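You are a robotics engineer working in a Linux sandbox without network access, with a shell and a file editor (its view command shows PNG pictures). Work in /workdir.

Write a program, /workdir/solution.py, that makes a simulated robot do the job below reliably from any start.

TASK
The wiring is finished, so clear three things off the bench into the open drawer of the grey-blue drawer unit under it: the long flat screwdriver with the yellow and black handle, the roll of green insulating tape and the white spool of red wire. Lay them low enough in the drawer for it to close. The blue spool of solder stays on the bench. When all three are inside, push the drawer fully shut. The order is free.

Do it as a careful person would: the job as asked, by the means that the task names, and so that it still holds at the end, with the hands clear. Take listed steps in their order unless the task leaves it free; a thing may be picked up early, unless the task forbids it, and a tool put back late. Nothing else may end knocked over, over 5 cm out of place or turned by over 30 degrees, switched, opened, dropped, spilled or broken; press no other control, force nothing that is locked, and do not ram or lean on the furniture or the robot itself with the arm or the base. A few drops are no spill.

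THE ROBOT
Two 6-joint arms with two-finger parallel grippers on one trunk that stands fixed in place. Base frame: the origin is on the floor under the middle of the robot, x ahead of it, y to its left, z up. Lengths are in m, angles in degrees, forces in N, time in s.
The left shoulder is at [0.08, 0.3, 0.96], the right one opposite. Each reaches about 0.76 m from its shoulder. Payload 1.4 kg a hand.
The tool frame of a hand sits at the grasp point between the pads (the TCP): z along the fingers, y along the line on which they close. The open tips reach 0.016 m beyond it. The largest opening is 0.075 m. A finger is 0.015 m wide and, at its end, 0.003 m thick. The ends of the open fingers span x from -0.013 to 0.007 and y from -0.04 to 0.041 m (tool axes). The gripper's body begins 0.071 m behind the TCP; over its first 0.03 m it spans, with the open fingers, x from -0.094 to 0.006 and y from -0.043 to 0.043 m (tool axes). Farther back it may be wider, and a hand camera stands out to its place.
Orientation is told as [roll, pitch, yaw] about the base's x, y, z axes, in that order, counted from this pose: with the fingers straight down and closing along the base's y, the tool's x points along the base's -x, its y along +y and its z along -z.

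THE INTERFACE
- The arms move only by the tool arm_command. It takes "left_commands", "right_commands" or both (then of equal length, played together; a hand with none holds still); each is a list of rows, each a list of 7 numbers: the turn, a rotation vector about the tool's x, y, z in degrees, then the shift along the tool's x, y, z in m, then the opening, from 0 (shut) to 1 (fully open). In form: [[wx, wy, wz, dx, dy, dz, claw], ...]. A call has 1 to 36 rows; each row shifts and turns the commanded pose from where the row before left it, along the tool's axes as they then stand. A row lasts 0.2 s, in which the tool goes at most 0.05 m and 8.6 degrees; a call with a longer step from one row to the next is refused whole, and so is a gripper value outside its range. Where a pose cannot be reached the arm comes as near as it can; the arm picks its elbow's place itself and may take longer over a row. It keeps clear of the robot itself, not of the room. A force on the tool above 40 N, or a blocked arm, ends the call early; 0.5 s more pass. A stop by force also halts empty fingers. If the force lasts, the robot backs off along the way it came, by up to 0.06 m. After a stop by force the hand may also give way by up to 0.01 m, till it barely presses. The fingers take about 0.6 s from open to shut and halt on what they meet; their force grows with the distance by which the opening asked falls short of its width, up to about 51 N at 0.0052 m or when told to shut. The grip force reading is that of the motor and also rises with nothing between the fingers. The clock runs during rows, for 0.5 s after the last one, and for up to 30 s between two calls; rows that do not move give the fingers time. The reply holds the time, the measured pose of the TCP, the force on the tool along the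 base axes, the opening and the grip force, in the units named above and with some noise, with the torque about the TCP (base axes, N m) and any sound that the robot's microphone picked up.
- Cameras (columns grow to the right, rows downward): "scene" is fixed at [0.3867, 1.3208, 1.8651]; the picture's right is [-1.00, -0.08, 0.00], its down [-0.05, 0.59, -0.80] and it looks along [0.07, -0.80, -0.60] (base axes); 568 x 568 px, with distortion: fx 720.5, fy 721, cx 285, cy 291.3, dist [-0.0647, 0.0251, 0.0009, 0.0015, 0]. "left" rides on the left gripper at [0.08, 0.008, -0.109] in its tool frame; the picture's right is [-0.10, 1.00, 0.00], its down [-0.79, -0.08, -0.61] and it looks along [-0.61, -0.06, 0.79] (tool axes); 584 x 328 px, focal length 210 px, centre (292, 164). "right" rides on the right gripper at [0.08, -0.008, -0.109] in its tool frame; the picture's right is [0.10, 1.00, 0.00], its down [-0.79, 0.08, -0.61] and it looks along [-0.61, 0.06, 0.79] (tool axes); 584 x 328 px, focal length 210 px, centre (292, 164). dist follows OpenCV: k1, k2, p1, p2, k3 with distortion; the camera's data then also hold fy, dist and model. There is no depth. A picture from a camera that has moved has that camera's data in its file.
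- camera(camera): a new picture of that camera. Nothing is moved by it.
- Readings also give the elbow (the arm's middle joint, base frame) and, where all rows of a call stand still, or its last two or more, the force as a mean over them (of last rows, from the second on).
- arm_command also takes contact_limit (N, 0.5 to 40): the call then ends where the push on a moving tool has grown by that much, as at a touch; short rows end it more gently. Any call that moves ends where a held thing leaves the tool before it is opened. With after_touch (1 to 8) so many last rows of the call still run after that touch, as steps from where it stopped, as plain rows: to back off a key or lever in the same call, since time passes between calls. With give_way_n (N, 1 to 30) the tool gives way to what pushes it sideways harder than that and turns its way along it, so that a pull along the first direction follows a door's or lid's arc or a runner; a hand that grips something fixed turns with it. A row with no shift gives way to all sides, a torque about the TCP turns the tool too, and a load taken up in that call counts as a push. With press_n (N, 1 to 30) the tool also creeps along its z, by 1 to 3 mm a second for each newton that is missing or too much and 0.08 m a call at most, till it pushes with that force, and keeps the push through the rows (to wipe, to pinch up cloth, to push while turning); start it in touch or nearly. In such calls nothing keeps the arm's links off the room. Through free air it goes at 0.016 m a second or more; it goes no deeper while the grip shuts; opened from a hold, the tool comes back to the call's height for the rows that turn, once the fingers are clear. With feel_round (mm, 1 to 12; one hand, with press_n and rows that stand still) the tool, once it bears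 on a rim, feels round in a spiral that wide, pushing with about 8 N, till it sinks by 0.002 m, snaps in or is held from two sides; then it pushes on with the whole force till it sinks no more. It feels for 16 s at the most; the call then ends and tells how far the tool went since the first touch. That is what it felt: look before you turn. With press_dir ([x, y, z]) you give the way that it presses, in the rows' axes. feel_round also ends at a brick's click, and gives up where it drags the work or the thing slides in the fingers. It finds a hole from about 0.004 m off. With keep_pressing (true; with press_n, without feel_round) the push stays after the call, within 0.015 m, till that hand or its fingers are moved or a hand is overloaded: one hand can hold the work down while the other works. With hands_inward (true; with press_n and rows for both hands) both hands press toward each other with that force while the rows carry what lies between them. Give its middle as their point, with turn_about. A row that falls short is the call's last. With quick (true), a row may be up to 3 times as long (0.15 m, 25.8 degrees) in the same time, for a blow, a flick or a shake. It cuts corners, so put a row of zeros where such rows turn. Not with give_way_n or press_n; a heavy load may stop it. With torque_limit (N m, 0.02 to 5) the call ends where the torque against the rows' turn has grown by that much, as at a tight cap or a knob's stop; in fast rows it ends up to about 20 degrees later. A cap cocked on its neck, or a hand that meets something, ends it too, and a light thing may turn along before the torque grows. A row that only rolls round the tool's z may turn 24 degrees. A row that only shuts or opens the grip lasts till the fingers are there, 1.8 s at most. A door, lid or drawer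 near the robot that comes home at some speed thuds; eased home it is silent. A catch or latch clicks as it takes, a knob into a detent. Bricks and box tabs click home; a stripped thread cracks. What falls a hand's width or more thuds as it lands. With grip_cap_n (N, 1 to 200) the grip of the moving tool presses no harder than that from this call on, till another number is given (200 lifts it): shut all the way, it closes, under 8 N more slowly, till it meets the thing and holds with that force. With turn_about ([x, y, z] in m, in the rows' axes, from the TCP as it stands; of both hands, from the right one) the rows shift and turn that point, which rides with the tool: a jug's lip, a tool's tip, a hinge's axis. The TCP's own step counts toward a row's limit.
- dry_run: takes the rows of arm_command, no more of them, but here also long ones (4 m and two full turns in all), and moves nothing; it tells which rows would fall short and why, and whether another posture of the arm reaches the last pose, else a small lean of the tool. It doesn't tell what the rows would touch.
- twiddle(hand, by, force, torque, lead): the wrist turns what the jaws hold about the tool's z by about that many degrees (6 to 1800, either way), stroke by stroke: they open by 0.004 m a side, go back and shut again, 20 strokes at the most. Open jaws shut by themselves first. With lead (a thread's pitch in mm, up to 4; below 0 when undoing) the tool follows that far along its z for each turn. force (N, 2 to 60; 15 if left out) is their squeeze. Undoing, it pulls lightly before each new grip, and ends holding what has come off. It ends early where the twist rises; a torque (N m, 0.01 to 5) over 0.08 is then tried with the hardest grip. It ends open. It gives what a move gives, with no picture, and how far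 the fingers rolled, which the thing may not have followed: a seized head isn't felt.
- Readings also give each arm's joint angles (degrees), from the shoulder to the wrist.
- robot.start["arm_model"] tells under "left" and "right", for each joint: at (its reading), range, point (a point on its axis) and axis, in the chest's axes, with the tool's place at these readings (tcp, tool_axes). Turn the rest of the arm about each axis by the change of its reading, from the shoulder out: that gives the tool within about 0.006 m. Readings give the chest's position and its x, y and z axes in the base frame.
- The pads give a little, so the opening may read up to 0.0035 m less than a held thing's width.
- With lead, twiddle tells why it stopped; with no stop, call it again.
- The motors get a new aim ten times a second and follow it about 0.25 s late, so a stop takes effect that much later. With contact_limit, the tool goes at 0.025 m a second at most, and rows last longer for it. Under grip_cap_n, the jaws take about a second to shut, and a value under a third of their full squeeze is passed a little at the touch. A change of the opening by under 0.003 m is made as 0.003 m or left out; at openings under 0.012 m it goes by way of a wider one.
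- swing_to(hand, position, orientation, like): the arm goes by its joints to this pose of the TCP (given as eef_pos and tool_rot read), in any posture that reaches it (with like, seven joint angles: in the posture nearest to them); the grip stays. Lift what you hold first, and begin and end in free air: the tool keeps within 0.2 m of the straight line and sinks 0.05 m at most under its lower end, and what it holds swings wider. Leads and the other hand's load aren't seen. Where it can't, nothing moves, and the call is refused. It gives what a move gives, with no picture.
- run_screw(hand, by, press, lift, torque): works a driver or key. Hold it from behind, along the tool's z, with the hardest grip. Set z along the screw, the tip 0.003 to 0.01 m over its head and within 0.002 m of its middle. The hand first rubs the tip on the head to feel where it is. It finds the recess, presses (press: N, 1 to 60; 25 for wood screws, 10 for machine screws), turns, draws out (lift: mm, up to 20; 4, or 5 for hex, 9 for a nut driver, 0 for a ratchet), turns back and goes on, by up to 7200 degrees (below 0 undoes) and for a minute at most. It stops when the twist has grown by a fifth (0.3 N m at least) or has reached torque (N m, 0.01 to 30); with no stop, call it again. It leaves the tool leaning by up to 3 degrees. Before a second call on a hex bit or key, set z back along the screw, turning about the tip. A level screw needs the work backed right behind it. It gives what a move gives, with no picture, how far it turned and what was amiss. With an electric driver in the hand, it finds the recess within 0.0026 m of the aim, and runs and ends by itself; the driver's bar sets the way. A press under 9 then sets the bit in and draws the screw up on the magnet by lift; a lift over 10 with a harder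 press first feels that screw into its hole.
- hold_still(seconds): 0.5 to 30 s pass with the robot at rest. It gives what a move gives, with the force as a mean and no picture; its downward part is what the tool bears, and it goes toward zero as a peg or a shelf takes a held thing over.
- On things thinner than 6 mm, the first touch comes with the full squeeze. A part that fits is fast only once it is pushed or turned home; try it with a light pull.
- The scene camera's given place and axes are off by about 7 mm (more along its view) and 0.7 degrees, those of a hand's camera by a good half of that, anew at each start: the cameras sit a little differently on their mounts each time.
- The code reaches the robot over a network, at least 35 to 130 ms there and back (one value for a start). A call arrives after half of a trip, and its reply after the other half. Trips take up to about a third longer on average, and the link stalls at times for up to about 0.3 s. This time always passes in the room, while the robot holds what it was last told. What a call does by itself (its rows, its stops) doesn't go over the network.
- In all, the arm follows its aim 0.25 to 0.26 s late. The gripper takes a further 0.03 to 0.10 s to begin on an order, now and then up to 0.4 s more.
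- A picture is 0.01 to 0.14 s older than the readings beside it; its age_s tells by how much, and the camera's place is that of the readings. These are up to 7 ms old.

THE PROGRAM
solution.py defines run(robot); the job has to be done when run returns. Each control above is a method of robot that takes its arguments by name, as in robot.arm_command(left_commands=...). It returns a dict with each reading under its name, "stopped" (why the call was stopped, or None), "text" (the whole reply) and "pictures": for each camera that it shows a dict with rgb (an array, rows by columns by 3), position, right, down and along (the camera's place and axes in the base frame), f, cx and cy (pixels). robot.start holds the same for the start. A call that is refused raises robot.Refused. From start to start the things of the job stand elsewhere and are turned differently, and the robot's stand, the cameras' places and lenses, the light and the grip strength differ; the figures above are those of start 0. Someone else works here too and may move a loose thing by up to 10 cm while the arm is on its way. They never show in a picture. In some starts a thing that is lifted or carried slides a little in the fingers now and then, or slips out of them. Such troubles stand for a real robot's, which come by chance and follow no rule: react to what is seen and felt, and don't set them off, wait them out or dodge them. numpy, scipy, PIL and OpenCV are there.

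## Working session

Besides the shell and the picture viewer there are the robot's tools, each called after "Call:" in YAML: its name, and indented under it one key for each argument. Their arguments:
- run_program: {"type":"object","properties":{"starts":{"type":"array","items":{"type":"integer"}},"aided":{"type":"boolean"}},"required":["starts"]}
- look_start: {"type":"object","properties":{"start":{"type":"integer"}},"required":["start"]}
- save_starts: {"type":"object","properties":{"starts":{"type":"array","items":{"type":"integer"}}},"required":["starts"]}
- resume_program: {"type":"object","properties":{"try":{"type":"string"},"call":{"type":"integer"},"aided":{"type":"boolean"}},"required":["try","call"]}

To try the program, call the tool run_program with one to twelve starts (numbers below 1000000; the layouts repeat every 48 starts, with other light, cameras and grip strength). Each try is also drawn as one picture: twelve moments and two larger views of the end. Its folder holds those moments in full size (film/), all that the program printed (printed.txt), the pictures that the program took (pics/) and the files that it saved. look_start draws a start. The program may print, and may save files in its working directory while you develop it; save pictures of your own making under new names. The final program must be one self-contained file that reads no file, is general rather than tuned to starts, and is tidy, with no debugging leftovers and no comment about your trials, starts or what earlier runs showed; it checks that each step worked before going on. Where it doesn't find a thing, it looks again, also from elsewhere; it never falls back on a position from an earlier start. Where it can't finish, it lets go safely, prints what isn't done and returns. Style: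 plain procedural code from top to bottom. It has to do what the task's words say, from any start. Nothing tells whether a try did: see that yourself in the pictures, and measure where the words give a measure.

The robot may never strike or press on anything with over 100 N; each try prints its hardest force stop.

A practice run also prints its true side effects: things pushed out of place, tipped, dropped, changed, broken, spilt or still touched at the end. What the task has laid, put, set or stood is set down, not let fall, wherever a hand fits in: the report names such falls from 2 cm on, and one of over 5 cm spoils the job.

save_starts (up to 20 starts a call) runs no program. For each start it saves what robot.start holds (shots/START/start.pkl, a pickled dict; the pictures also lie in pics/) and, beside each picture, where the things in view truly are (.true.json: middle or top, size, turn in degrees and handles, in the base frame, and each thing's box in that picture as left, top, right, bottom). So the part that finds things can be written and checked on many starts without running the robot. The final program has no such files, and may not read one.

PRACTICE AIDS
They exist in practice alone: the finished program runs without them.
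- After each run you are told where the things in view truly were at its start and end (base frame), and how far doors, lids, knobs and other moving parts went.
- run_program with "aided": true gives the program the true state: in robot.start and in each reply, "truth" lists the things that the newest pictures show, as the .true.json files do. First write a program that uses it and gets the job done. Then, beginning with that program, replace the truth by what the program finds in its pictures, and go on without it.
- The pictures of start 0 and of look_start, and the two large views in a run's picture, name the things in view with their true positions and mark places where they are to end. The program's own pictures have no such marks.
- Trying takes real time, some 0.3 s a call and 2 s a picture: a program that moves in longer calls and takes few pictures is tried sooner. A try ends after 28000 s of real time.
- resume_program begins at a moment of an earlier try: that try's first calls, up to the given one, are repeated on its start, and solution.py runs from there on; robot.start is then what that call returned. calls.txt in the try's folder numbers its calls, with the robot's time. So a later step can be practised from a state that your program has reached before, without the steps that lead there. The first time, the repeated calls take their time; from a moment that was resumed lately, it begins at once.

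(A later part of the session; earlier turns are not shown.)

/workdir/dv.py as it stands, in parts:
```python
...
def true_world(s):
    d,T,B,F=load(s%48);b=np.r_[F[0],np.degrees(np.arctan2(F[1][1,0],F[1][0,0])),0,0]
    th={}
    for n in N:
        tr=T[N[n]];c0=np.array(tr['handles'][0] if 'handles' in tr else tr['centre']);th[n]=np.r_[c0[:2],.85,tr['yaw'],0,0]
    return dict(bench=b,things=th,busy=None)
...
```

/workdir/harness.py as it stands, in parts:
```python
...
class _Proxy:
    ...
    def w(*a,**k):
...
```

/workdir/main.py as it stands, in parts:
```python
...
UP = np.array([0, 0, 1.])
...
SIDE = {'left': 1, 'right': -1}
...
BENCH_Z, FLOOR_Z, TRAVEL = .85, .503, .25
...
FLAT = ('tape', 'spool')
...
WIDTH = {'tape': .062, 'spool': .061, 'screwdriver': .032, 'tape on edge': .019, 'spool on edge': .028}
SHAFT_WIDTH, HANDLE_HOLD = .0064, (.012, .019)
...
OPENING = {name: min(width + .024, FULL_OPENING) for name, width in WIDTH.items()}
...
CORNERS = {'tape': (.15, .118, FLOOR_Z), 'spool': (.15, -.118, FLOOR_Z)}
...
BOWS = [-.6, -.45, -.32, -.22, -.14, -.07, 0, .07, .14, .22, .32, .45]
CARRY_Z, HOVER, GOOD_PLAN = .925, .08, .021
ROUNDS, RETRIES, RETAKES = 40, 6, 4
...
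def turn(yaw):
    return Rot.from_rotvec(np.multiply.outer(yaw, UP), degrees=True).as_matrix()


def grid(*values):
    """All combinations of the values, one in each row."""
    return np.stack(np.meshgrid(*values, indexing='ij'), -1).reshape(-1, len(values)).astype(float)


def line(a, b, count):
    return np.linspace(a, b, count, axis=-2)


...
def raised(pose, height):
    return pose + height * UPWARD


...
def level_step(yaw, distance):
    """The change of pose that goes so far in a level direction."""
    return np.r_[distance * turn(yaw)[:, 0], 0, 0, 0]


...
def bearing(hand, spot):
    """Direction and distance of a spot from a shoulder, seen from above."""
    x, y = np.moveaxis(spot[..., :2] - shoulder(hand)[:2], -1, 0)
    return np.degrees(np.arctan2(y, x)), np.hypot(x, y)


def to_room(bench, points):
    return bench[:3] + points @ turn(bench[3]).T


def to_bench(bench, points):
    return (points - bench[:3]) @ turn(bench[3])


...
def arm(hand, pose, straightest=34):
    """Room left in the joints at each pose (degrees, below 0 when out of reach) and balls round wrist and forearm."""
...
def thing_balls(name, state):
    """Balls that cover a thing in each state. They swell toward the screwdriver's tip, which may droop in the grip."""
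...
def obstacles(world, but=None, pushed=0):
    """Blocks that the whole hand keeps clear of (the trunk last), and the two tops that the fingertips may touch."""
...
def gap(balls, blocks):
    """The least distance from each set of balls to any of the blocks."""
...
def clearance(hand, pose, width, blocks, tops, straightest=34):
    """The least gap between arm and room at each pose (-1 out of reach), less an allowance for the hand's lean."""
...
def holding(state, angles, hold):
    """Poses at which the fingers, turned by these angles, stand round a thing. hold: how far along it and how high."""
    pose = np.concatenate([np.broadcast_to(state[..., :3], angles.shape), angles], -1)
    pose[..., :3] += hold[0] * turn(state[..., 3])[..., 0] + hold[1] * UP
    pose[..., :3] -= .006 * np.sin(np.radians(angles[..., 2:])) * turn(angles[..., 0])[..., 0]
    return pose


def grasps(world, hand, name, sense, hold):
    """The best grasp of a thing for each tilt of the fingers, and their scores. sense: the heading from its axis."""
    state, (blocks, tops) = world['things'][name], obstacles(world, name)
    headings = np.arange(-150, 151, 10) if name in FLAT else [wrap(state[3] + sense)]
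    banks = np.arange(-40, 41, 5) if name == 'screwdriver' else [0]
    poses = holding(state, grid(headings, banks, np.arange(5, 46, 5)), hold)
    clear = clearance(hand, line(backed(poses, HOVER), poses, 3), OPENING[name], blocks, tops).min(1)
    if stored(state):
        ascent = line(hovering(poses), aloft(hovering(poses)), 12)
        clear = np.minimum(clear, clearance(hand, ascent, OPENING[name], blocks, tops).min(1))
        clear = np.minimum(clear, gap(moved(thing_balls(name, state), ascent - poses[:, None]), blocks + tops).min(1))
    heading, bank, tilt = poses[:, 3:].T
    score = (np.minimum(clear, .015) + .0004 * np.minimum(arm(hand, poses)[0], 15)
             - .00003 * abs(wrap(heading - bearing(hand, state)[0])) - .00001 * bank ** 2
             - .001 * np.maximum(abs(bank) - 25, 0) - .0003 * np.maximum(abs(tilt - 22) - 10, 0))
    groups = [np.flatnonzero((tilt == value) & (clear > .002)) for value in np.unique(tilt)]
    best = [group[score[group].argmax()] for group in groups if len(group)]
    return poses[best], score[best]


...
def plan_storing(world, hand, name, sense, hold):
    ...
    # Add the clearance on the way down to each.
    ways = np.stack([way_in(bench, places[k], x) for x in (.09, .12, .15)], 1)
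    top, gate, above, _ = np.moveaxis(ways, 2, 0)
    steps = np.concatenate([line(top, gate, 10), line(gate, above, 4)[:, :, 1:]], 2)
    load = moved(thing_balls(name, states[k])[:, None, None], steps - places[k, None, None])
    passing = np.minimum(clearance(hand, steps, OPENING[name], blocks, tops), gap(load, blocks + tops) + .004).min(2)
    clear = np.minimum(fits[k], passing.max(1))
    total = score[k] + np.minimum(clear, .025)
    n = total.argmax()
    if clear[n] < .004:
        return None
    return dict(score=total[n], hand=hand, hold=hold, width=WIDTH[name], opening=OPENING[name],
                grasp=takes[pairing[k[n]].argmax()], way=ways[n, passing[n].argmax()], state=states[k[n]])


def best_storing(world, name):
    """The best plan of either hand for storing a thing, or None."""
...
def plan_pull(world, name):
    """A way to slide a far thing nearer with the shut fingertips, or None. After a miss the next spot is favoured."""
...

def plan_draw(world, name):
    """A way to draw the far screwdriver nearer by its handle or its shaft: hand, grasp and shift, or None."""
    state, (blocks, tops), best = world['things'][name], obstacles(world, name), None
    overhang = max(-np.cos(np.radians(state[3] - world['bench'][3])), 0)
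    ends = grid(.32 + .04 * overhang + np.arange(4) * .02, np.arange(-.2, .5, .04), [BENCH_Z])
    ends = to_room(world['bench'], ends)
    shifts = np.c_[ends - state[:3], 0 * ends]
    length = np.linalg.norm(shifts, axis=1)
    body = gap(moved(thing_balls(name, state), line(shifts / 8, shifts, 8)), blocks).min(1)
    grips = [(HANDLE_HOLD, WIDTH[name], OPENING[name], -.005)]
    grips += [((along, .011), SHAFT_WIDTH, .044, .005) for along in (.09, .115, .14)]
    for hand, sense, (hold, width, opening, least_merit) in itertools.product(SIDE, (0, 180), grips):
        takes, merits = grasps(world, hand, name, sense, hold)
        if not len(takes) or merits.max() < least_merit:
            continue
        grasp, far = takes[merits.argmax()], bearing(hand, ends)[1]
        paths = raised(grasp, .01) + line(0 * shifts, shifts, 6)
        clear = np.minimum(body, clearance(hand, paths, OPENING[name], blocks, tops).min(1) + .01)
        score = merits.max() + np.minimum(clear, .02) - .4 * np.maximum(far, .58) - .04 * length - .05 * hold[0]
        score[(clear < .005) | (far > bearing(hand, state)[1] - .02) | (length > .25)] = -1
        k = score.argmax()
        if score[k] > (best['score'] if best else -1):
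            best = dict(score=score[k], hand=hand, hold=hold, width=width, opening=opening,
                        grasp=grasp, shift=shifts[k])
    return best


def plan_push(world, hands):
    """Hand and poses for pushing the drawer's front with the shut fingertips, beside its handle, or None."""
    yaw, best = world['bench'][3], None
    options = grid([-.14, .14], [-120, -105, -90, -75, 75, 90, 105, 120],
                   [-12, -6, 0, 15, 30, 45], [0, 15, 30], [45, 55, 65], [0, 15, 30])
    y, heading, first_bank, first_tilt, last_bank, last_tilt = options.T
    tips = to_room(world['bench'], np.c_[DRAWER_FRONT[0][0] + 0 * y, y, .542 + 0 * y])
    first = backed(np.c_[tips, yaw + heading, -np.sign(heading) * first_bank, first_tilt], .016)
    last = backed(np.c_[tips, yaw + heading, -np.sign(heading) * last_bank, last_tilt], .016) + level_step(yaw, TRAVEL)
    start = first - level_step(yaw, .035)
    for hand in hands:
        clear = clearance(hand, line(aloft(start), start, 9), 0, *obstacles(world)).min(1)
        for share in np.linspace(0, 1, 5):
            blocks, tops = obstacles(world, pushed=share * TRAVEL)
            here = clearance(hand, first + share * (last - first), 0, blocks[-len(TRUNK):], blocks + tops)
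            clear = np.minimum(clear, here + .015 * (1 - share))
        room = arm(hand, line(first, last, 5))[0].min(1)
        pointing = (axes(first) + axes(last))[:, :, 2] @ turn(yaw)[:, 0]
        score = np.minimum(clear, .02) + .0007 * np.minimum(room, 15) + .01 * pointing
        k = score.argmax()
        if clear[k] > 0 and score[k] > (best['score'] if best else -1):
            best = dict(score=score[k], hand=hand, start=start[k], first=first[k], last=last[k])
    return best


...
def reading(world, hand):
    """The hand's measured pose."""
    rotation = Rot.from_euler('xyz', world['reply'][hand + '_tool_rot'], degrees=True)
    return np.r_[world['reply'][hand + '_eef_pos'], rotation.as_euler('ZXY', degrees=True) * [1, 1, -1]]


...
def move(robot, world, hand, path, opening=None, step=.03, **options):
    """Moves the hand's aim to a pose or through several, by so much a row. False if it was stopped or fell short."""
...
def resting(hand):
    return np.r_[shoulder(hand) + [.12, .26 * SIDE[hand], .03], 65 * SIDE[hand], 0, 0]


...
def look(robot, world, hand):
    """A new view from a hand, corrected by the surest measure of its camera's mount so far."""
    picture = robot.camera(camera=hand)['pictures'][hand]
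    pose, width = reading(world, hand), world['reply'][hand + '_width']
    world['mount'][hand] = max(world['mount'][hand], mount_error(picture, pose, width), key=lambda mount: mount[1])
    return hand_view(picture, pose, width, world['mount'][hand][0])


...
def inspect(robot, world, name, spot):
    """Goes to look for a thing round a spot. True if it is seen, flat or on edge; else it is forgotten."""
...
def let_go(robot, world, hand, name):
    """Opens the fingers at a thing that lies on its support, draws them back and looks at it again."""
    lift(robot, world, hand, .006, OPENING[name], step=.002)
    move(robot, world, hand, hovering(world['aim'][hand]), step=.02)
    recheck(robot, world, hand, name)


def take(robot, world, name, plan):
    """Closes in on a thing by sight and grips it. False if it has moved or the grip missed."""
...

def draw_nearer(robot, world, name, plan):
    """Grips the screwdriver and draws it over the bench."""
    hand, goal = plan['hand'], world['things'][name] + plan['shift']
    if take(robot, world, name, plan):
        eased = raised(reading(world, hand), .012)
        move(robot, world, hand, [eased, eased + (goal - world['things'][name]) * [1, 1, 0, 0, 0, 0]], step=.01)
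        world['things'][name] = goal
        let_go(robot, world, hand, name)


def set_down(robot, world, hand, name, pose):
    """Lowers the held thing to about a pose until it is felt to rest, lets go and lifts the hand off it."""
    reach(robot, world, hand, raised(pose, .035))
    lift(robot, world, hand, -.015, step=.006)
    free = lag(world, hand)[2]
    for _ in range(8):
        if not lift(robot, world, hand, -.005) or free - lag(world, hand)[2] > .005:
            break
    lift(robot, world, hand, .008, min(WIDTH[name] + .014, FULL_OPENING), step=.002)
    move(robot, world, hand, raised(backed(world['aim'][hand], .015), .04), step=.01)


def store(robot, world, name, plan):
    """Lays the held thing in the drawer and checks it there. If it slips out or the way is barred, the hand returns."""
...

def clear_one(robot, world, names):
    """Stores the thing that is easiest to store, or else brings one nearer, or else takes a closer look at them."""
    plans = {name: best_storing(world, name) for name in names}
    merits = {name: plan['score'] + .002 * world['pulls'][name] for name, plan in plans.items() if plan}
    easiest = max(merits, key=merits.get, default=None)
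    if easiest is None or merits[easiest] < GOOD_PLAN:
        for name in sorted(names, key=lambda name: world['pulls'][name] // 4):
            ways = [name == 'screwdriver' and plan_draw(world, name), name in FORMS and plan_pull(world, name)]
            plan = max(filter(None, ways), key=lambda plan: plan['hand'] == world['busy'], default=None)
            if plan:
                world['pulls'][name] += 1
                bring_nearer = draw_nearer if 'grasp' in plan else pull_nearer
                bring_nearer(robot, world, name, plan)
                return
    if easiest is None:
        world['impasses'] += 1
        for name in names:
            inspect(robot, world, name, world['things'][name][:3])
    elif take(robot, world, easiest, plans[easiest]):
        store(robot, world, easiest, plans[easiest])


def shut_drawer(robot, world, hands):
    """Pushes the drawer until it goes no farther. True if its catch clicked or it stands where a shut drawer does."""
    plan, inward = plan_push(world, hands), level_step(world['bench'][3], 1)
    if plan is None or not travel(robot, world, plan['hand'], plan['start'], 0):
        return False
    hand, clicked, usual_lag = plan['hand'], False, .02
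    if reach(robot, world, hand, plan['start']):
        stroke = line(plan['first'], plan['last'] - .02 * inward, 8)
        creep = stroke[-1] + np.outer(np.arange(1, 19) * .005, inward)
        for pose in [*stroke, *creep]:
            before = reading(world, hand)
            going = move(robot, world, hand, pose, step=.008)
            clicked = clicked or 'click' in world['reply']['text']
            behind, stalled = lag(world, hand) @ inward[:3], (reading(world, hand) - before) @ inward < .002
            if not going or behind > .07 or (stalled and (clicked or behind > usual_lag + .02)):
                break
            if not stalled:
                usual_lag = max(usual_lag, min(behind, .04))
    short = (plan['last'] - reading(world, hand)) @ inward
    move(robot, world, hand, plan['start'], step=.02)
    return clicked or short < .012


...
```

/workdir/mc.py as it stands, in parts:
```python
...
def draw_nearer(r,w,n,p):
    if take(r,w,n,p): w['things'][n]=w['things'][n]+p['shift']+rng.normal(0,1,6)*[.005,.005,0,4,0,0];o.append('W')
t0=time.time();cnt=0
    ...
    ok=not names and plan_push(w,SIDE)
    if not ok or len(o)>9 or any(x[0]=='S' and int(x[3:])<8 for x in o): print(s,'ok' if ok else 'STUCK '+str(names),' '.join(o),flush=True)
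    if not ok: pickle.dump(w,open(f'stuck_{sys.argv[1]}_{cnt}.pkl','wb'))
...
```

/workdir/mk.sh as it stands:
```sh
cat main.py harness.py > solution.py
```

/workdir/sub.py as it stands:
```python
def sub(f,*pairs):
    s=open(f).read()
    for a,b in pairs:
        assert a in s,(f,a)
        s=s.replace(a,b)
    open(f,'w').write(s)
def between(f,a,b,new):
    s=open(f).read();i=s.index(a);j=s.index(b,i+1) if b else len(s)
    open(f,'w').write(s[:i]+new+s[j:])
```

```bash
cd /workdir && cat > e3.py <<'E'
from sub import *
between('main.py','def plan_draw(','def plan_push(','''def awkwardness(hand, states):
    """How hard the screwdriver is to take in each state, by its distance and the least bank that reaches its handle."""
    angles = grid([0, 180], np.arange(-30, 31, 10), [15, 25, 35])
    poses = holding(states[:, None], angles + states[:, None, 3:] * [1, 0, 0], HANDLE_HOLD)
    banks = np.where(arm(hand, poses)[0] > 5, abs(angles[:, 1]), 40).min(1)
    return .0008 * banks + .4 * np.maximum(bearing(hand, states)[1], .57)


def plan_draw(world, name):
    """A way to draw and turn the far screwdriver, by its handle or its shaft, to where it is easy to take, or None."""
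    bench, state, (blocks, tops), best = world['bench'], world['things'][name], obstacles(world, name), None
    x, y, turned = grid([.32, .35, .38], np.arange(-.2, .5, .04), np.arange(-60, 61, 20)).T
    overhang = np.maximum(-np.cos(np.radians(state[3] + turned - bench[3])), 0)
    ends = np.c_[to_room(bench, np.c_[x + .04 * overhang, y, BENCH_Z + 0 * x]), state[3] + turned, 0 * x, 0 * x]
    length = np.linalg.norm((ends - state)[:, :3], axis=1)
    body = gap(thing_balls(name, line(state, ends, 9)[:, 1:]), blocks).min(1)
    grips = [(HANDLE_HOLD, WIDTH[name], OPENING[name], -.015)]
    grips += [((along, .011), SHAFT_WIDTH, .044, -.005) for along in (.09, .115, .14)]
    for hand in SIDE:
        gain = awkwardness(hand, state[None]) - awkwardness(hand, ends)
        k = np.flatnonzero((body > .005) & (gain > .008) & (length < .25))
        for sense, (hold, width, opening, least_merit) in itertools.product((0, 180), grips):
            takes, merits = grasps(world, hand, name, sense, hold)
            if not len(k) or not len(takes) or merits.max() < least_merit:
                continue
            grasp = takes[merits.argmax()]
            lasts = holding(ends[k], grasp[3:] + np.outer(turned[k], [1, 0, 0]), hold)
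            clear = clearance(hand, raised(line(grasp, lasts, 6), .01), OPENING[name], blocks, tops).min(1) + .01
            score = (merits.max() + np.minimum(np.minimum(clear, body[k]), .02) - awkwardness(hand, ends[k])
                     - .04 * length[k] - .00005 * abs(turned[k]) - .05 * hold[0])
            score[clear < .005] = -1
            n = score.argmax()
            if score[n] > (best['score'] if best else -1):
                best = dict(score=score[n], hand=hand, hold=hold, width=width, opening=opening,
                            grasp=grasp, last=lasts[n], state=ends[k[n]])
    return best


''')
between('main.py','def draw_nearer(','def set_down(','''def draw_nearer(robot, world, name, plan):
    """Grips the screwdriver and draws it over the bench."""
    hand = plan['hand']
    if take(robot, world, name, plan):
        eased = raised(reading(world, hand), .012)
        move(robot, world, hand, [eased, np.r_[plan['last'][:2], eased[2], plan['last'][3:]]], step=.01)
        world['things'][name] = plan['state']
        let_go(robot, world, hand, name)


''')
sub('main.py',("- .001 * np.maximum(abs(bank) - 25, 0)","- .0012 * np.maximum(abs(bank) - 17, 0)"))
sub('mc.py',("w['things'][n]=w['things'][n]+p['shift']+rng","w['things'][n]=(p['state'] if 'state' in p else w['things'][n]+p['shift'])+rng"))
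E
python e3.py; export OMP_NUM_THREADS=1; (python mc2.py 0 400 main.py > m0.txt &  python mc2.py 1 400 main.py > m1.txt; wait); cut -c1-200 m0.txt | sed 's/np.float64//g'; echo; cut -c1-200 m1.txt| sed 's/np.float64//g'
```

```text
Traceback (most recent call last):
  File "/workdir/mc2.py", line 5, in <module>
    exec(src)
    ~~~~^^^^^
  File "<string>", line 34, in <module>
  File "<string>", line 1049, in clear_one
  File "<string>", line 666, in plan_draw
  File "<string>", line 650, in awkwardness
  File "<string>", line 527, in holding
  File "<string>", line 88, in turn
  File "scipy/spatial/transform/_rotation.pyx", line 1280, in scipy.spatial.transform._rotation.Rotation.from_rotvec
ValueError: Expected `rot_vec` to have shape (3,) or (N, 3), got (1, 1, 3)
Traceback (most recent call last):
  File "/workdir/mc2.py", line 5, in <module>
    exec(src)
    ~~~~^^^^^
  File "<string>", line 34, in <module>
  File "<string>", line 1049, in clear_one
  File "<string>", line 666, in plan_draw
  File "<string>", line 650, in awkwardness
  File "<string>", line 527, in holding
  File "<string>", line 88, in turn
  File "scipy/spatial/transform/_rotation.pyx", line 1280, in scipy.spatial.transform._rotation.Rotation.from_rotvec
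ValueError: Expected `rot_vec` to have shape (3,) or (N, 3), got (1, 1, 3)
```

```bash
cd /workdir && cat > e4.py <<'E'
from sub import *
sub('main.py',("    return Rot.from_rotvec(np.multiply.outer(yaw, UP), degrees=True).as_matrix()\n",
"    return Rot.from_rotvec(np.outer(yaw, UP), degrees=True).as_matrix().reshape(np.shape(yaw) + (3, 3))\n"))
E
python e4.py; export OMP_NUM_THREADS=1; (python mc2.py 0 400 main.py > m0.txt &  python mc2.py 1 400 main.py > m1.txt; wait); cut -c1-200 m0.txt | sed 's/np.float64//g'; echo; cut -c1-200 m1.txt| sed 's/np.float64//g'
```

```text
32 ok moved Sta34 Psp Ssp35 Psc Psc Ssc-7
31 jobs
bank [((0.0), 2), ((5.0), 5), ((10.0), 6), ((15.0), 15), ((20.0), 1), ((25.0), 1), ((35.0), 1)]
place bank [((0.0), 2), ((10.0), 16), ((20.0), 7), ((30.0), 6)]
moves [(0, 13), (1, 12), (2, 3), (3, 1), (4, 1), (5, 1)]
(18, (-25.0), (10.0), (0.0), 4, 'Sta39 moved Ssp39 Psc Psc Psc Psc')
(32, (35.0), (10.0), (10.0), 2, 'moved Sta34 Psp Ssp35 Psc Psc')

23 ok Sta35 Ssp33 moved Wh Psc Psc Wh Psc Psc Ssc-17
30 jobs
bank [((0.0), 5), ((5.0), 5), ((10.0), 6), ((15.0), 12), ((20.0), 1), ((40.0), 1)]
place bank [((10.0), 5), ((20.0), 12), ((30.0), 13)]
moves [(0, 17), (1, 8), (2, 2), (3, 2), (6, 1)]
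(23, (40.0), (30.0), (30.0), 6, 'Sta35 Ssp33 moved Wh Psc Psc Wh Psc Psc')
```

```bash
cd /workdir && cat > t43.py <<'E'
exec(open('dv.py').read())
np.set_printoptions(suppress=True,precision=3)
n='screwdriver'
for s in (18,32,23):
    w=true_world(s);w.update(aim={h:resting(h) for h in SIDE},misses=Counter());w['things']={n:w['things'][n]};st=w['things'][n]
    for nm,sp in CORNERS.items(): w['things'][nm]=np.r_[to_room(w['bench'],np.array(sp)),0,0,0]
    print('layout',s,w['bench'])
    for it in range(6):
        st=w['things'][n];p=best_storing(w,n);d=plan_draw(w,n);q=plan_pull(w,n)
        print(' at',to_bench(w['bench'],st[:3])[:2],round(st[3]),[round(float(bearing(h,st)[1]),3) for h in SIDE],[awkwardness(h,st[None]) for h in SIDE])
        print('   store',p and (round(p['score'],3),p['hand'],p['grasp'][3:]),'draw',d and (d['hand'],d['hold'],d['grasp'][3:],to_bench(w['bench'],d['state'][:3])[:2],round(d['state'][3])),'pull',q and (q['hand'],(q['last']-q['first'])[:2]))
        if p and p['score']>GOOD_PLAN: break
        if d: w['things'][n]=d['state']
        elif q: x=q['last']-q['first'];w['things'][n]=st+x*min(.5,.04/np.linalg.norm(x))
        else: break
E
python t43.py
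```

```text
layout 18 [ 0.275 -0.07   0.     0.     0.     0.   ]
 at [0.445 0.026] 105 [0.744, 0.708] [array([0.33]), array([0.315])]
   store None draw None pull ('right', array([-0.121, -0.047]))
 at [0.408 0.012] 105 [0.719, 0.668] [array([0.319]), array([0.299])]
   store None draw ('left', (0.14, 0.011), array([-75.,  20.,  40.]), array([0.353, 0.24 ]), 145) pull ('right', array([-0.103, -0.04 ]))
 at [0.353 0.24 ] 145 [0.582, 0.737] [array([0.233]), array([0.327])]
   store (np.float64(0.034), 'left', array([-35.,   5.,  35.])) draw None pull ('left', array([-0.025, -0.016]))
layout 32 [ 0.325 -0.07   0.     0.     0.     0.   ]
 at [0.348 0.06 ] -68 [0.687, 0.678] [array([0.307]), array([0.303])]
   store None draw None pull ('right', array([-0.045, -0.021]))
 at [0.325 0.049] -68 [0.672, 0.653] [array([0.301]), array([0.293])]
   store (np.float64(-0.014), 'right', array([-68.,  40.,  20.])) draw None pull ('right', array([-0.023, -0.019]))
 at [0.314 0.04 ] -68 [0.667, 0.639] [array([0.299]), array([0.287])]
   store (np.float64(-0.005), 'right', array([112., -35.,  15.])) draw None pull None
layout 23 [ 0.275 -0.12   0.     0.     0.     0.   ]
 at [0.357 0.203] -82 [0.612, 0.688] [array([0.269]), array([0.307])]
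   store (np.float64(0.013), 'left', array([-82.,  20.,  35.])) draw ('left', (0.012, 0.019), array([-82.,  20.,  40.]), array([0.32, 0.24]), -42) pull ('left', array([-0.047,  0.018]))
 at [0.32 0.24] -42 [0.564, 0.68] [array([0.228]), array([0.304])]
   store (np.float64(0.029), 'left', array([-42.,  15.,  30.])) draw None pull ('right', array([-0.019, -0.046]))
```

```bash
cd /workdir && cat > e5.py <<'E'
from sub import *
between('main.py','def clear_one(','def shut_drawer(','''def clear_one(robot, world, names):
    """Stores the easiest thing that has a good grasp, or else brings one nearer, or else takes a closer look."""
    plans = {name: plan for name in names if (plan := best_storing(world, name))}
    good = [name for name in plans if plans[name]['merit'] + .002 * world['pulls'][name] > GOOD_GRASP]
    if not good:
        for name in sorted(names, key=lambda name: world['pulls'][name] // 4):
            plan = plan_nearer(world, name)
            if plan:
                world['pulls'][name] += 1
                bring_nearer = draw_nearer if 'grasp' in plan else pull_nearer
                bring_nearer(robot, world, name, plan)
                return
    easiest = max(good or plans, key=lambda name: plans[name]['score'], default=None)
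    if easiest is None:
        world['impasses'] += 1
        for name in names:
            inspect(robot, world, name, world['things'][name][:3])
    elif take(robot, world, easiest, plans[easiest]):
        store(robot, world, easiest, plans[easiest])


''')
sub('main.py',("CARRY_Z, HOVER, GOOD_PLAN = .925, .08, .021","CARRY_Z, HOVER, GOOD_GRASP = .925, .08, .008"),
("""    n = total.argmax()
    if clear[n] < .004:
        return None
    return dict(score=total[n], hand=hand, hold=hold, width=WIDTH[name], opening=OPENING[name],
                grasp=takes[pairing[k[n]].argmax()], way=ways[n, passing[n].argmax()], state=states[k[n]])
""","""    n = total.argmax()
    if clear[n] < .004:
        return None
    paired = pairing[k[n]].argmax()
    return dict(score=total[n], hand=hand, hold=hold, width=WIDTH[name], opening=OPENING[name], grasp=takes[paired],
                merit=merits[paired], way=ways[n, passing[n].argmax()], state=states[k[n]])
"""),
("def plan_draw(world, name):","def plan_draw(world, name, least_merit):"),
("""    grips = [(HANDLE_HOLD, WIDTH[name], OPENING[name], -.015)]
    grips += [((along, .011), SHAFT_WIDTH, .044, -.005) for along in (.09, .115, .14)]
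""","""    grips = [(HANDLE_HOLD, WIDTH[name], OPENING[name])] + [((x, .011), SHAFT_WIDTH, .044) for x in (.09, .115, .14)]
"""),
("(hold, width, opening, least_merit) in","(hold, width, opening) in"),
("def plan_push(",'''def plan_nearer(world, name):
    """A way to bring a thing nearer, by the busy hand if it can, or None. A doubtful grasp is the last resort."""
    if name != 'screwdriver':
        return plan_pull(world, name) if name in FLAT else None
    ways = filter(None, [plan_draw(world, name, -.008), plan_pull(world, name)])
    return max(ways, key=lambda plan: plan['hand'] == world['busy'], default=None) or plan_draw(world, name, -1)


def plan_push('''))
sub('mc.py',("int(x[3:])<8","int(x[3:])<12"))
E
python e5.py; python --version; export OMP_NUM_THREADS=1; (python mc2.py 0 550 main.py > m0.txt &  python mc2.py 1 550 main.py > m1.txt; wait); cut -c1-200 m0.txt | sed 's/np.float64//g'; echo; cut -c1-200 m1.txt| sed 's/np.float64//g'
```

```text
Python 3.13.15
4 ok Ssp34 Ssc8 moved Pta Sta18
45 jobs
bank [((0.0), 6), ((5.0), 3), ((10.0), 8), ((15.0), 23), ((20.0), 5)]
place bank [((10.0), 18), ((20.0), 22), ((30.0), 5)]
moves [(0, 24), (1, 16), (2, 2), (4, 2), (5, 1)]

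23 ok Sta35 Ssp33 moved Wh Psc Psc Wh Psc Psc Wh Ssc28
25 ok Pta Sta37 Psp Ssp36 moved Psc Psc Psc Psc Ssc19
41 jobs
bank [((0.0), 3), ((5.0), 8), ((10.0), 7), ((15.0), 16), ((20.0), 6), ((25.0), 1)]
place bank [((10.0), 10), ((20.0), 14), ((30.0), 17)]
moves [(0, 24), (1, 9), (2, 2), (3, 2), (4, 3), (7, 1)]
(39, (-25.0), (30.0), (-20.0), 4, 'Sta41 Psp Ssp35 moved Psc Psc Psc Psc')
```

```bash
cd /workdir && cat > e6.py <<'E'
from sub import *
between('main.py','def clear_one(','    if easiest is None:','''def clear_one(robot, world, names):
    """Stores the thing that is easiest to store, or else brings one nearer, or else takes a closer look at them."""
    plans = {name: plan for name in names if (plan := best_storing(world, name))}
    handy = [name for name in plans if plans[name]['merit'] + .002 * world['pulls'][name] > GOOD_GRASP]
    easiest = max(handy or plans, key=lambda name: plans[name]['score'], default=None)
    if not handy or plans[easiest]['score'] < GOOD_PLAN:
        for name in sorted(names, key=lambda name: world['pulls'][name] // 4):
            plan = name not in handy and plan_nearer(world, name)
            if plan:
                world['pulls'][name] += 1
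                bring_nearer = draw_nearer if 'grasp' in plan else pull_nearer
                bring_nearer(robot, world, name, plan)
                return
''')
sub('main.py',("CARRY_Z, HOVER, GOOD_GRASP = .925, .08, .008","CARRY_Z, HOVER, GOOD_GRASP, GOOD_PLAN = .925, .08, .008, .021"))
E
python e6.py; cat > t44.py <<'E'
exec(open('dv.py').read())
import sys
np.set_printoptions(suppress=True,precision=3)
n='screwdriver';rng=np.random.default_rng(int(sys.argv[1]))
for s in map(int,sys.argv[2:]):
    w=true_world(s);w.update(aim={h:resting(h) for h in SIDE},misses=Counter());w['things']={n:w['things'][n]};st=w['things'][n]
    for nm,sp in CORNERS.items(): w['things'][nm]=np.r_[to_room(w['bench'],np.array(sp)),0,0,0]+rng.normal(0,1,6)*[.008,.008,0,0,0,0]
    w['things'][n]=st+level_step(rng.uniform(-90,90),.06)+[0,0,0,rng.uniform(-20,20),0,0]
    print('layout',s,w['bench'])
    for it in range(7):
        st=w['things'][n];p=best_storing(w,n)
        print(' at',to_bench(w['bench'],st[:3])[:2],round(st[3]),'store',p and (round(p['score']*1e3),round(p['merit']*1e3),p['hand'],p['grasp'][3:]),end=' ')
        if p and p['merit']+.002*it>GOOD_GRASP: print();break
        d=plan_nearer(w,n)
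        if not d: print();break
        w['busy']=d['hand']
        if 'grasp' in d: w['things'][n]=d['state']+rng.normal(0,1,6)*[.007,.007,0,4,0,0];print('draw',d['hand'],d['hold'],d['grasp'][3:])
        else: x=d['last']-d['first'];w['things'][n]=st+x*min(.5,.04/np.linalg.norm(x));print('pull',d['hand'])
E
export OMP_NUM_THREADS=1; (python t44.py 0 23 23 23 25 25 > m0.txt & python t44.py 1 39 39 23 32 32 > m1.txt; wait); cat m0.txt m1.txt | sed 's/array//'
```

```text
layout 23 [ 0.275 -0.12   0.     0.     0.     0.   ]
 at [0.383 0.257] -101 store (0, -11, 'left', ([-100.657,   30.   ,   30.   ])) draw right (0.14, 0.011) [ 79.343 -25.     40.   ]
 at [0.332 0.035] -122 store (27, 17, 'right', ([ 58.078, -15.   ,  30.   ])) 
layout 23 [ 0.275 -0.12   0.     0.     0.     0.   ]
 at [0.382 0.148] -73 store (-8, -12, 'left', ([-73.14,  30.  ,  40.  ])) pull right
 at [0.353 0.121] -73 store (-1, -19, 'right', ([106.86, -35.  ,  30.  ])) pull right
 at [0.327 0.097] -73 store (15, -3, 'right', ([106.86, -25.  ,  30.  ])) pull right
 at [0.314 0.09 ] -73 store (19, 1, 'right', ([106.86, -25.  ,  30.  ])) draw left (0.012, 0.019) [-73.14  20.    40.  ]
 at [0.322 0.242] -54 store (30, 18, 'left', ([-53.659,  15.   ,  30.   ])) 
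layout 23 [ 0.275 -0.12   0.     0.     0.     0.   ]
 at [0.38  0.259] -100 store (2, -10, 'left', ([-99.657,  30.   ,  30.   ])) pull left
 at [0.356 0.265] -100 store (12, 0, 'left', ([-99.657,  25.   ,  30.   ])) draw left (0.012, 0.019) [-99.657  25.     25.   ]
 at [0.311 0.283] -37 store (32, 20, 'left', ([-36.873,   5.   ,  30.   ])) 
layout 25 [ 0.275 -0.02   0.     0.     0.     0.   ]
 at [0.471 0.116] -85 store None pull left
 at [0.433 0.127] -85 store (-24, -33, 'left', ([-84.816,  40.   ,  35.   ])) pull left
 at [0.394 0.139] -85 store (1, -11, 'left', ([-84.816,  30.   ,  30.   ])) pull left
 at [0.361 0.149] -85 store (14, 6, 'left', ([-84.816,  20.   ,  35.   ])) 
layout 25 [ 0.275 -0.02   0.     0.     0.     0.   ]
 at [0.433 0.071] -94 store None pull left
 at [0.396 0.085] -94 store (-13, -21, 'left', ([-93.839,  35.   ,  35.   ])) pull left
 at [0.359 0.1  ] -94 store (10, -3, 'left', ([-93.839,  25.   ,  30.   ])) draw left (0.012, 0.019) [-93.839  25.     35.   ]
 at [0.315 0.172] -48 store (32, 19, 'left', ([-47.542,  10.   ,  30.   ])) 
layout 39 [ 0.275 -0.02   0.     0.     0.     0.   ]
 at [0.439 0.036] 86 store None pull left
 at [0.402 0.052] 86 store (-16, -29, 'left', ([-94.463,  40.   ,  30.   ])) pull left
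 at [0.365 0.068] 86 store (5, -9, 'left', ([-94.463,  30.   ,  35.   ])) draw left (0.09, 0.011) [-94.463  25.     30.   ]
 at [0.34  0.204] 124 store (33, 19, 'left', ([-55.633,   5.   ,  35.   ])) 
layout 39 [ 0.275 -0.02   0.     0.     0.     0.   ]
 at [0.426 0.113] 79 store None pull left
 at [0.388 0.125] 79 store (-3, -18, 'left', ([-101.48,   35.  ,   15.  ])) pull left
 at [0.354 0.136] 79 store (13, -2, 'left', ([-101.48,   25.  ,   15.  ])) draw left (0.012, 0.019) [-101.48   25.     25.  ]
 at [0.354 0.245] 132 store (32, 18, 'left', ([-48.072,   5.   ,  35.   ])) 
layout 23 [ 0.275 -0.12   0.     0.     0.     0.   ]
 at [0.392 0.252] -94 store (0, -12, 'left', ([-94.347,  30.   ,  30.   ])) pull left
 at [0.358 0.261] -94 store (12, 1, 'left', ([-94.347,  25.   ,  30.   ])) draw left (0.012, 0.019) [-94.347  25.     30.   ]
 at [0.326 0.272] -54 store (29, 18, 'left', ([-54.427,  15.   ,  30.   ])) 
layout 32 [ 0.325 -0.07   0.     0.     0.     0.   ]
 at [0.406 0.046] -64 store None pull right
 at [0.374 0.021] -64 store None pull right
 at [ 0.342 -0.002] -64 store (-14, -27, 'right', ([-64.42,  40.  ,  25.  ])) pull right
 at [ 0.322 -0.017] -64 store (-2, -16, 'right', ([-64.42,  35.  ,  20.  ])) pull right
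 at [ 0.312 -0.028] -64 store (6, -11, 'right', ([115.58, -30.  ,  10.  ])) draw right (0.012, 0.019) [-64.42  30.    25.  ]
 at [ 0.322 -0.154] -30 store (24, 15, 'right', ([-30.347,  15.   ,  35.   ])) 
layout 32 [ 0.325 -0.07   0.     0.     0.     0.   ]
 at [0.349 0.   ] -78 store (-15, -29, 'right', ([102.5, -40. ,  20. ])) pull right
 at [ 0.326 -0.009] -78 store (-2, -18, 'right', ([102.5, -35. ,  15. ])) pull right
 at [ 0.313 -0.017] -78 store (6, -10, 'right', ([102.5, -30. ,  15. ])) draw right (0.012, 0.019) [-77.5  30.   10. ]
 at [ 0.327 -0.176] -57 store (20, 7, 'right', ([-57.368,  20.   ,  30.   ])) 
```

```bash
cd /workdir && sh mk.sh
```

```text
(no output)
```

Call:
run_program:
  starts: [320,335,306,311,313,327,298,300]
  aided: true

```text
start 320: the program ran to its end; ended at 307 s after 177 calls; force stops 0; side effects: none; picture: runs/030_start320/film.png
truly, at the start (base frame, m): flat screwdriver middle [0.696, -0.066, 0.865], turned -68.0 degrees; second drawer inside top [0.598, -0.07, 0.503], turned -90.0 degrees; insulating tape middle [0.714, 0.116, 0.859], turned -23.0 degrees; spool of red wire middle [0.748, -0.312, 0.864], turned -121.0 degrees; second drawer middle [0.541, -0.07, 0.511], slid to 0.25 (shut 0.0, open 0.395)
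truly, at the end (base frame, m): flat screwdriver middle [0.787, -0.112, 0.51], turned -69.0 degrees; second drawer inside top [0.848, -0.07, 0.503], turned -90.0 degrees; spool of red wire middle [0.717, -0.168, 0.517], turned -26.0 degrees; second drawer middle [0.791, -0.07, 0.511], slid to -0.0 (shut 0.0, open 0.395)
truly, parts that move: second drawer slides from 0 (shut) to 395 (open) mm: 250 at the start, 0 to 250.2 on the way, -0 at the end; top drawer slides from 0 (shut) to 395 (open) mm: 0 at the start, 0 to 0 on the way, 0 at the end; amplifier gain knob turns from 0 (shut) to 270 (open) degrees: 0 at the start, 0 to 0 on the way, 0 at the end; glue gun trigger turns from 0 (shut) to 24 (open) degrees: -0 at the start, -0 to -0 on the way, -0 at the end; third drawer slides from 0 (shut) to 395 (open) mm: 0 at the start, 0 to 0 on the way, 0 at the end; bottom drawer slides from 0 (shut) to 395 (open) mm: 0 at the start, 0 to 0 on the way, 0 at the end; fume fan switch turns from -12 (shut) to 12 (open) degrees: -12 at the start, -12 to -12 on the way, -12 at the end

start 335: the program ran to its end; ended at 266 s after 158 calls; force stops 0; side effects: none; picture: runs/030_start335/film.png
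truly, at the start (base frame, m): flat screwdriver middle [0.715, 0.095, 0.865], turned -100.0 degrees; second drawer inside top [0.548, 0.03, 0.503], turned -90.0 degrees; insulating tape middle [0.592, 0.263, 0.859], turned 140.0 degrees; spool of red wire middle [0.73, -0.231, 0.864], turned 59.0 degrees; second drawer middle [0.491, 0.03, 0.511], slid to 0.25 (shut 0.0, open 0.395); new brass piezo disc middle [0.805, 0.27, 0.85], turned -90.0 degrees
truly, at the end (base frame, m): flat screwdriver middle [0.698, -0.003, 0.518], turned -71.0 degrees; spool of red wire middle [0.67, -0.067, 0.517], turned 142.0 degrees; second drawer middle [0.741, 0.03, 0.511], slid to -0.0 (shut 0.0, open 0.395)
truly, parts that move: second drawer slides from 0 (shut) to 395 (open) mm: 250 at the start, -0 to 250 on the way, -0 at the end; top drawer slides from 0 (shut) to 395 (open) mm: 0 at the start, 0 to 0 on the way, 0 at the end; third drawer slides from 0 (shut) to 395 (open) mm: 0 at the start, 0 to 0 on the way, 0 at the end; glue gun trigger turns from 0 (shut) to 24 (open) degrees: -0 at the start, -0 to -0 on the way, -0 at the end; fume fan switch turns from -12 (shut) to 12 (open) degrees: -12 at the start, -12 to -12 on the way, -12 at the end; amplifier power key slides from 0 (shut) to 1 (open) mm: -0 at the start, -0 to -0 on the way, -0 at the end; bottom drawer slides from 0 (shut) to 395 (open) mm: 0 at the start, 0 to 0 on the way, 0 at the end; amplifier gain knob turns from 0 (shut) to 270 (open) degrees: 0 at the start, 0 to 0 on the way, 0 at the end

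start 306: the program ran to its end; ended at 265 s after 152 calls; force stops 0; side effects: none; picture: runs/030_start306/film.png
truly, at the start (base frame, m): flat screwdriver middle [0.704, 0.014, 0.865], turned 105.0 degrees; second drawer inside top [0.548, -0.07, 0.503], turned -90.0 degrees; insulating tape middle [0.63, 0.262, 0.859], turned 178.0 degrees; spool of red wire middle [0.626, -0.246, 0.864], turned -130.0 degrees; second drawer middle [0.491, -0.07, 0.511], slid to 0.25 (shut 0.0, open 0.395); new brass piezo disc middle [0.805, 0.17, 0.85], turned -90.0 degrees
truly, at the end (base frame, m): insulating tape middle [0.68, 0.034, 0.512], turned 84.0 degrees; spool of red wire middle [0.679, -0.181, 0.517], turned -51.0 degrees; second drawer middle [0.741, -0.07, 0.511], slid to -0.0 (shut 0.0, open 0.395)
truly, parts that move: second drawer slides from 0 (shut) to 395 (open) mm: 250 at the start, -0 to 250.5 on the way, -0 at the end; top drawer slides from 0 (shut) to 395 (open) mm: 0 at the start, 0 to 0 on the way, 0 at the end; glue gun trigger turns from 0 (shut) to 24 (open) degrees: -0 at the start, -0 to -0 on the way, -0 at the end; third drawer slides from 0 (shut) to 395 (open) mm: 0 at the start, 0 to 0 on the way, 0 at the end; bottom drawer slides from 0 (shut) to 395 (open) mm: 0 at the start, 0 to 0 on the way, 0 at the end; amplifier gain knob turns from 0 (shut) to 270 (open) degrees: 0 at the start, 0 to 0 on the way, 0 at the end

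start 311: the program ran to its end; ended at 312 s after 167 calls; force stops 0; side effects: none; picture: runs/030_start311/film.png
truly, at the start (base frame, m): flat screwdriver middle [0.64, 0.023, 0.865], turned -82.0 degrees; second drawer inside top [0.548, -0.12, 0.503], turned -90.0 degrees; insulating tape middle [0.653, 0.223, 0.859], turned 100.0 degrees; spool of red wire middle [0.664, -0.234, 0.864], turned -100.0 degrees; second drawer middle [0.491, -0.12, 0.511], slid to 0.25 (shut 0.0, open 0.395); new brass piezo disc middle [0.805, 0.12, 0.85], turned -90.0 degrees
truly, at the end (base frame, m): flat screwdriver middle [0.75, -0.148, 0.51], turned -78.0 degrees; spool of red wire middle [0.687, -0.211, 0.532], turned 8.0 degrees; second drawer middle [0.741, -0.12, 0.511], slid to -0.0 (shut 0.0, open 0.395)
truly, parts that move: second drawer slides from 0 (shut) to 395 (open) mm: 250 at the start, -0 to 250.1 on the way, -0 at the end; top drawer slides from 0 (shut) to 395 (open) mm: 0 at the start, 0 to 0 on the way, 0 at the end; third drawer slides from 0 (shut) to 395 (open) mm: 0 at the start, 0 to 0 on the way, 0 at the end; amplifier power key slides from 0 (shut) to 1 (open) mm: -0 at the start, -0 to -0 on the way, -0 at the end; amplifier gain knob turns from 0 (shut) to 270 (open) degrees: 0 at the start, 0 to 0 on the way, 0 at the end

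start 313: the program ran to its end; ended at 287 s after 155 calls; force stops 0; side effects: none; picture: runs/030_start313/film.png
truly, at the start (base frame, m): flat screwdriver middle [0.674, 0.048, 0.865], turned -103.0 degrees; second drawer inside top [0.548, -0.02, 0.503], turned -90.0 degrees; insulating tape middle [0.726, 0.343, 0.859], turned -43.0 degrees; spool of red wire middle [0.703, -0.217, 0.864], turned -153.0 degrees; second drawer middle [0.491, -0.02, 0.511], slid to 0.25 (shut 0.0, open 0.395); new brass piezo disc middle [0.805, 0.22, 0.85], turned -90.0 degrees
truly, at the end (base frame, m): flat screwdriver middle [0.734, -0.043, 0.51], turned -71.0 degrees; insulating tape middle [0.67, 0.093, 0.512], turned -141.0 degrees; spool of red wire middle [0.675, -0.123, 0.517], turned -68.0 degrees; second drawer middle [0.741, -0.02, 0.511], slid to -0.0 (shut 0.0, open 0.395)
truly, parts that move: second drawer slides from 0 (shut) to 395 (open) mm: 250 at the start, 0 to 250 on the way, -0 at the end; top drawer slides from 0 (shut) to 395 (open) mm: 0 at the start, 0 to 0 on the way, 0 at the end; third drawer slides from 0 (shut) to 395 (open) mm: 0 at the start, 0 to 0 on the way, 0 at the end; bottom drawer slides from 0 (shut) to 395 (open) mm: 0 at the start, 0 to 0 on the way, 0 at the end; glue gun trigger turns from 0 (shut) to 24 (open) degrees: -0 at the start, -0 to -0 on the way, -0 at the end; amplifier power key slides from 0 (shut) to 1 (open) mm: -0 at the start, -0 to -0 on the way, -0 at the end; fume fan switch turns from -12 (shut) to 12 (open) degrees: -12 at the start, -12 to -12 on the way, -12 at the end; amplifier gain knob turns from 0 (shut) to 270 (open) degrees: 0 at the start, 0 to 0 on the way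, 0 at the end

start 327: the program ran to its end; ended at 258 s after 147 calls; force stops 0; side effects: none; picture: runs/030_start327/film.png
truly, at the start (base frame, m): flat screwdriver middle [0.679, 0.105, 0.865], turned 74.0 degrees; second drawer inside top [0.548, -0.02, 0.503], turned -90.0 degrees; insulating tape middle [0.548, 0.3, 0.859], turned -171.0 degrees; spool of red wire middle [0.733, -0.214, 0.864], turned -79.0 degrees; second drawer middle [0.491, -0.02, 0.511], slid to 0.25 (shut 0.0, open 0.395); new brass piezo disc middle [0.805, 0.22, 0.85], turned -90.0 degrees
truly, at the end (base frame, m): flat screwdriver middle [0.724, 0.021, 0.518], turned 77.0 degrees; spool of red wire middle [0.666, -0.126, 0.517], turned 1.0 degrees; second drawer middle [0.741, -0.02, 0.511], slid to -0.0 (shut 0.0, open 0.395)
truly, parts that move: second drawer slides from 0 (shut) to 395 (open) mm: 250 at the start, 0 to 250 on the way, -0 at the end; top drawer slides from 0 (shut) to 395 (open) mm: 0 at the start, 0 to 0 on the way, 0 at the end; third drawer slides from 0 (shut) to 395 (open) mm: 0 at the start, 0 to 0 on the way, 0 at the end; bottom drawer slides from 0 (shut) to 395 (open) mm: 0 at the start, 0 to 0 on the way, 0 at the end; glue gun trigger turns from 0 (shut) to 24 (open) degrees: -0 at the start, -0 to -0 on the way, -0 at the end; fume fan switch turns from -12 (shut) to 12 (open) degrees: -12 at the start, -12 to -12 on the way, -12 at the end; amplifier gain knob turns from 0 (shut) to 270 (open) degrees: 0 at the start, 0 to 0 on the way, 0 at the end

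start 298: the program ran to its end; ended at 259 s after 141 calls; force stops 0; side effects: none; picture: runs/030_start298/film.png
truly, at the start (base frame, m): flat screwdriver middle [0.729, -0.006, 0.865], turned 93.0 degrees; second drawer inside top [0.548, -0.07, 0.503], turned -90.0 degrees; insulating tape middle [0.689, 0.332, 0.859], turned 8.0 degrees; spool of red wire middle [0.619, -0.213, 0.864], turned 93.0 degrees; second drawer middle [0.491, -0.07, 0.511], slid to 0.25 (shut 0.0, open 0.395); new brass piezo disc middle [0.805, 0.17, 0.85], turned -90.0 degrees
truly, at the end (base frame, m): insulating tape middle [0.681, 0.029, 0.512], turned -84.0 degrees; spool of red wire middle [0.682, -0.173, 0.517], turned 162.0 degrees; second drawer middle [0.741, -0.07, 0.511], slid to -0.0 (shut 0.0, open 0.395)
truly, parts that move: second drawer slides from 0 (shut) to 395 (open) mm: 250 at the start, -0 to 250 on the way, -0 at the end; glue gun trigger turns from 0 (shut) to 24 (open) degrees: -0 at the start, -0 to -0 on the way, -0 at the end; top drawer slides from 0 (shut) to 395 (open) mm: 0 at the start, 0 to 0 on the way, 0 at the end; third drawer slides from 0 (shut) to 395 (open) mm: 0 at the start, 0 to 0 on the way, 0 at the end; bottom drawer slides from 0 (shut) to 395 (open) mm: 0 at the start, 0 to 0 on the way, 0 at the end; amplifier gain knob turns from 0 (shut) to 270 (open) degrees: 0 at the start, 0 to 0 on the way, 0 at the end; amplifier power key slides from 0 (shut) to 1 (open) mm: -0 at the start, -0 to -0 on the way, -0 at the end

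start 300: the program ran to its end; ended at 205 s after 113 calls; force stops 0; side effects: none; picture: runs/030_start300/film.png
truly, at the start (base frame, m): flat screwdriver middle [0.592, 0.051, 0.865], turned 136.0 degrees; second drawer inside top [0.548, -0.07, 0.503], turned -90.0 degrees; insulating tape middle [0.56, 0.3, 0.859], turned 45.0 degrees; spool of red wire middle [0.562, -0.231, 0.864], turned 133.0 degrees; second drawer middle [0.491, -0.07, 0.511], slid to 0.25 (shut 0.0, open 0.395); new brass piezo disc middle [0.805, 0.17, 0.85], turned -90.0 degrees
truly, at the end (base frame, m): flat screwdriver middle [0.713, -0.043, 0.518], turned 58.0 degrees; spool of red wire middle [0.675, -0.179, 0.517], turned -150.0 degrees; second drawer middle [0.741, -0.07, 0.511], slid to -0.0 (shut 0.0, open 0.395)
truly, parts that move: second drawer slides from 0 (shut) to 395 (open) mm: 250 at the start, -0 to 250.1 on the way, -0 at the end; top drawer slides from 0 (shut) to 395 (open) mm: 0 at the start, 0 to 0 on the way, 0 at the end; third drawer slides from 0 (shut) to 395 (open) mm: 0 at the start, 0 to 0 on the way, 0 at the end; bottom drawer slides from 0 (shut) to 395 (open) mm: 0 at the start, 0 to 0 on the way, 0 at the end; glue gun trigger turns from 0 (shut) to 24 (open) degrees: -0 at the start, -0 to -0 on the way, -0 at the end; amplifier power key slides from 0 (shut) to 1 (open) mm: -0 at the start, -0 to -0 on the way, -0 at the end; amplifier gain knob turns from 0 (shut) to 270 (open) degrees: 0 at the start, 0 to 0 on the way, 0 at the end
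```

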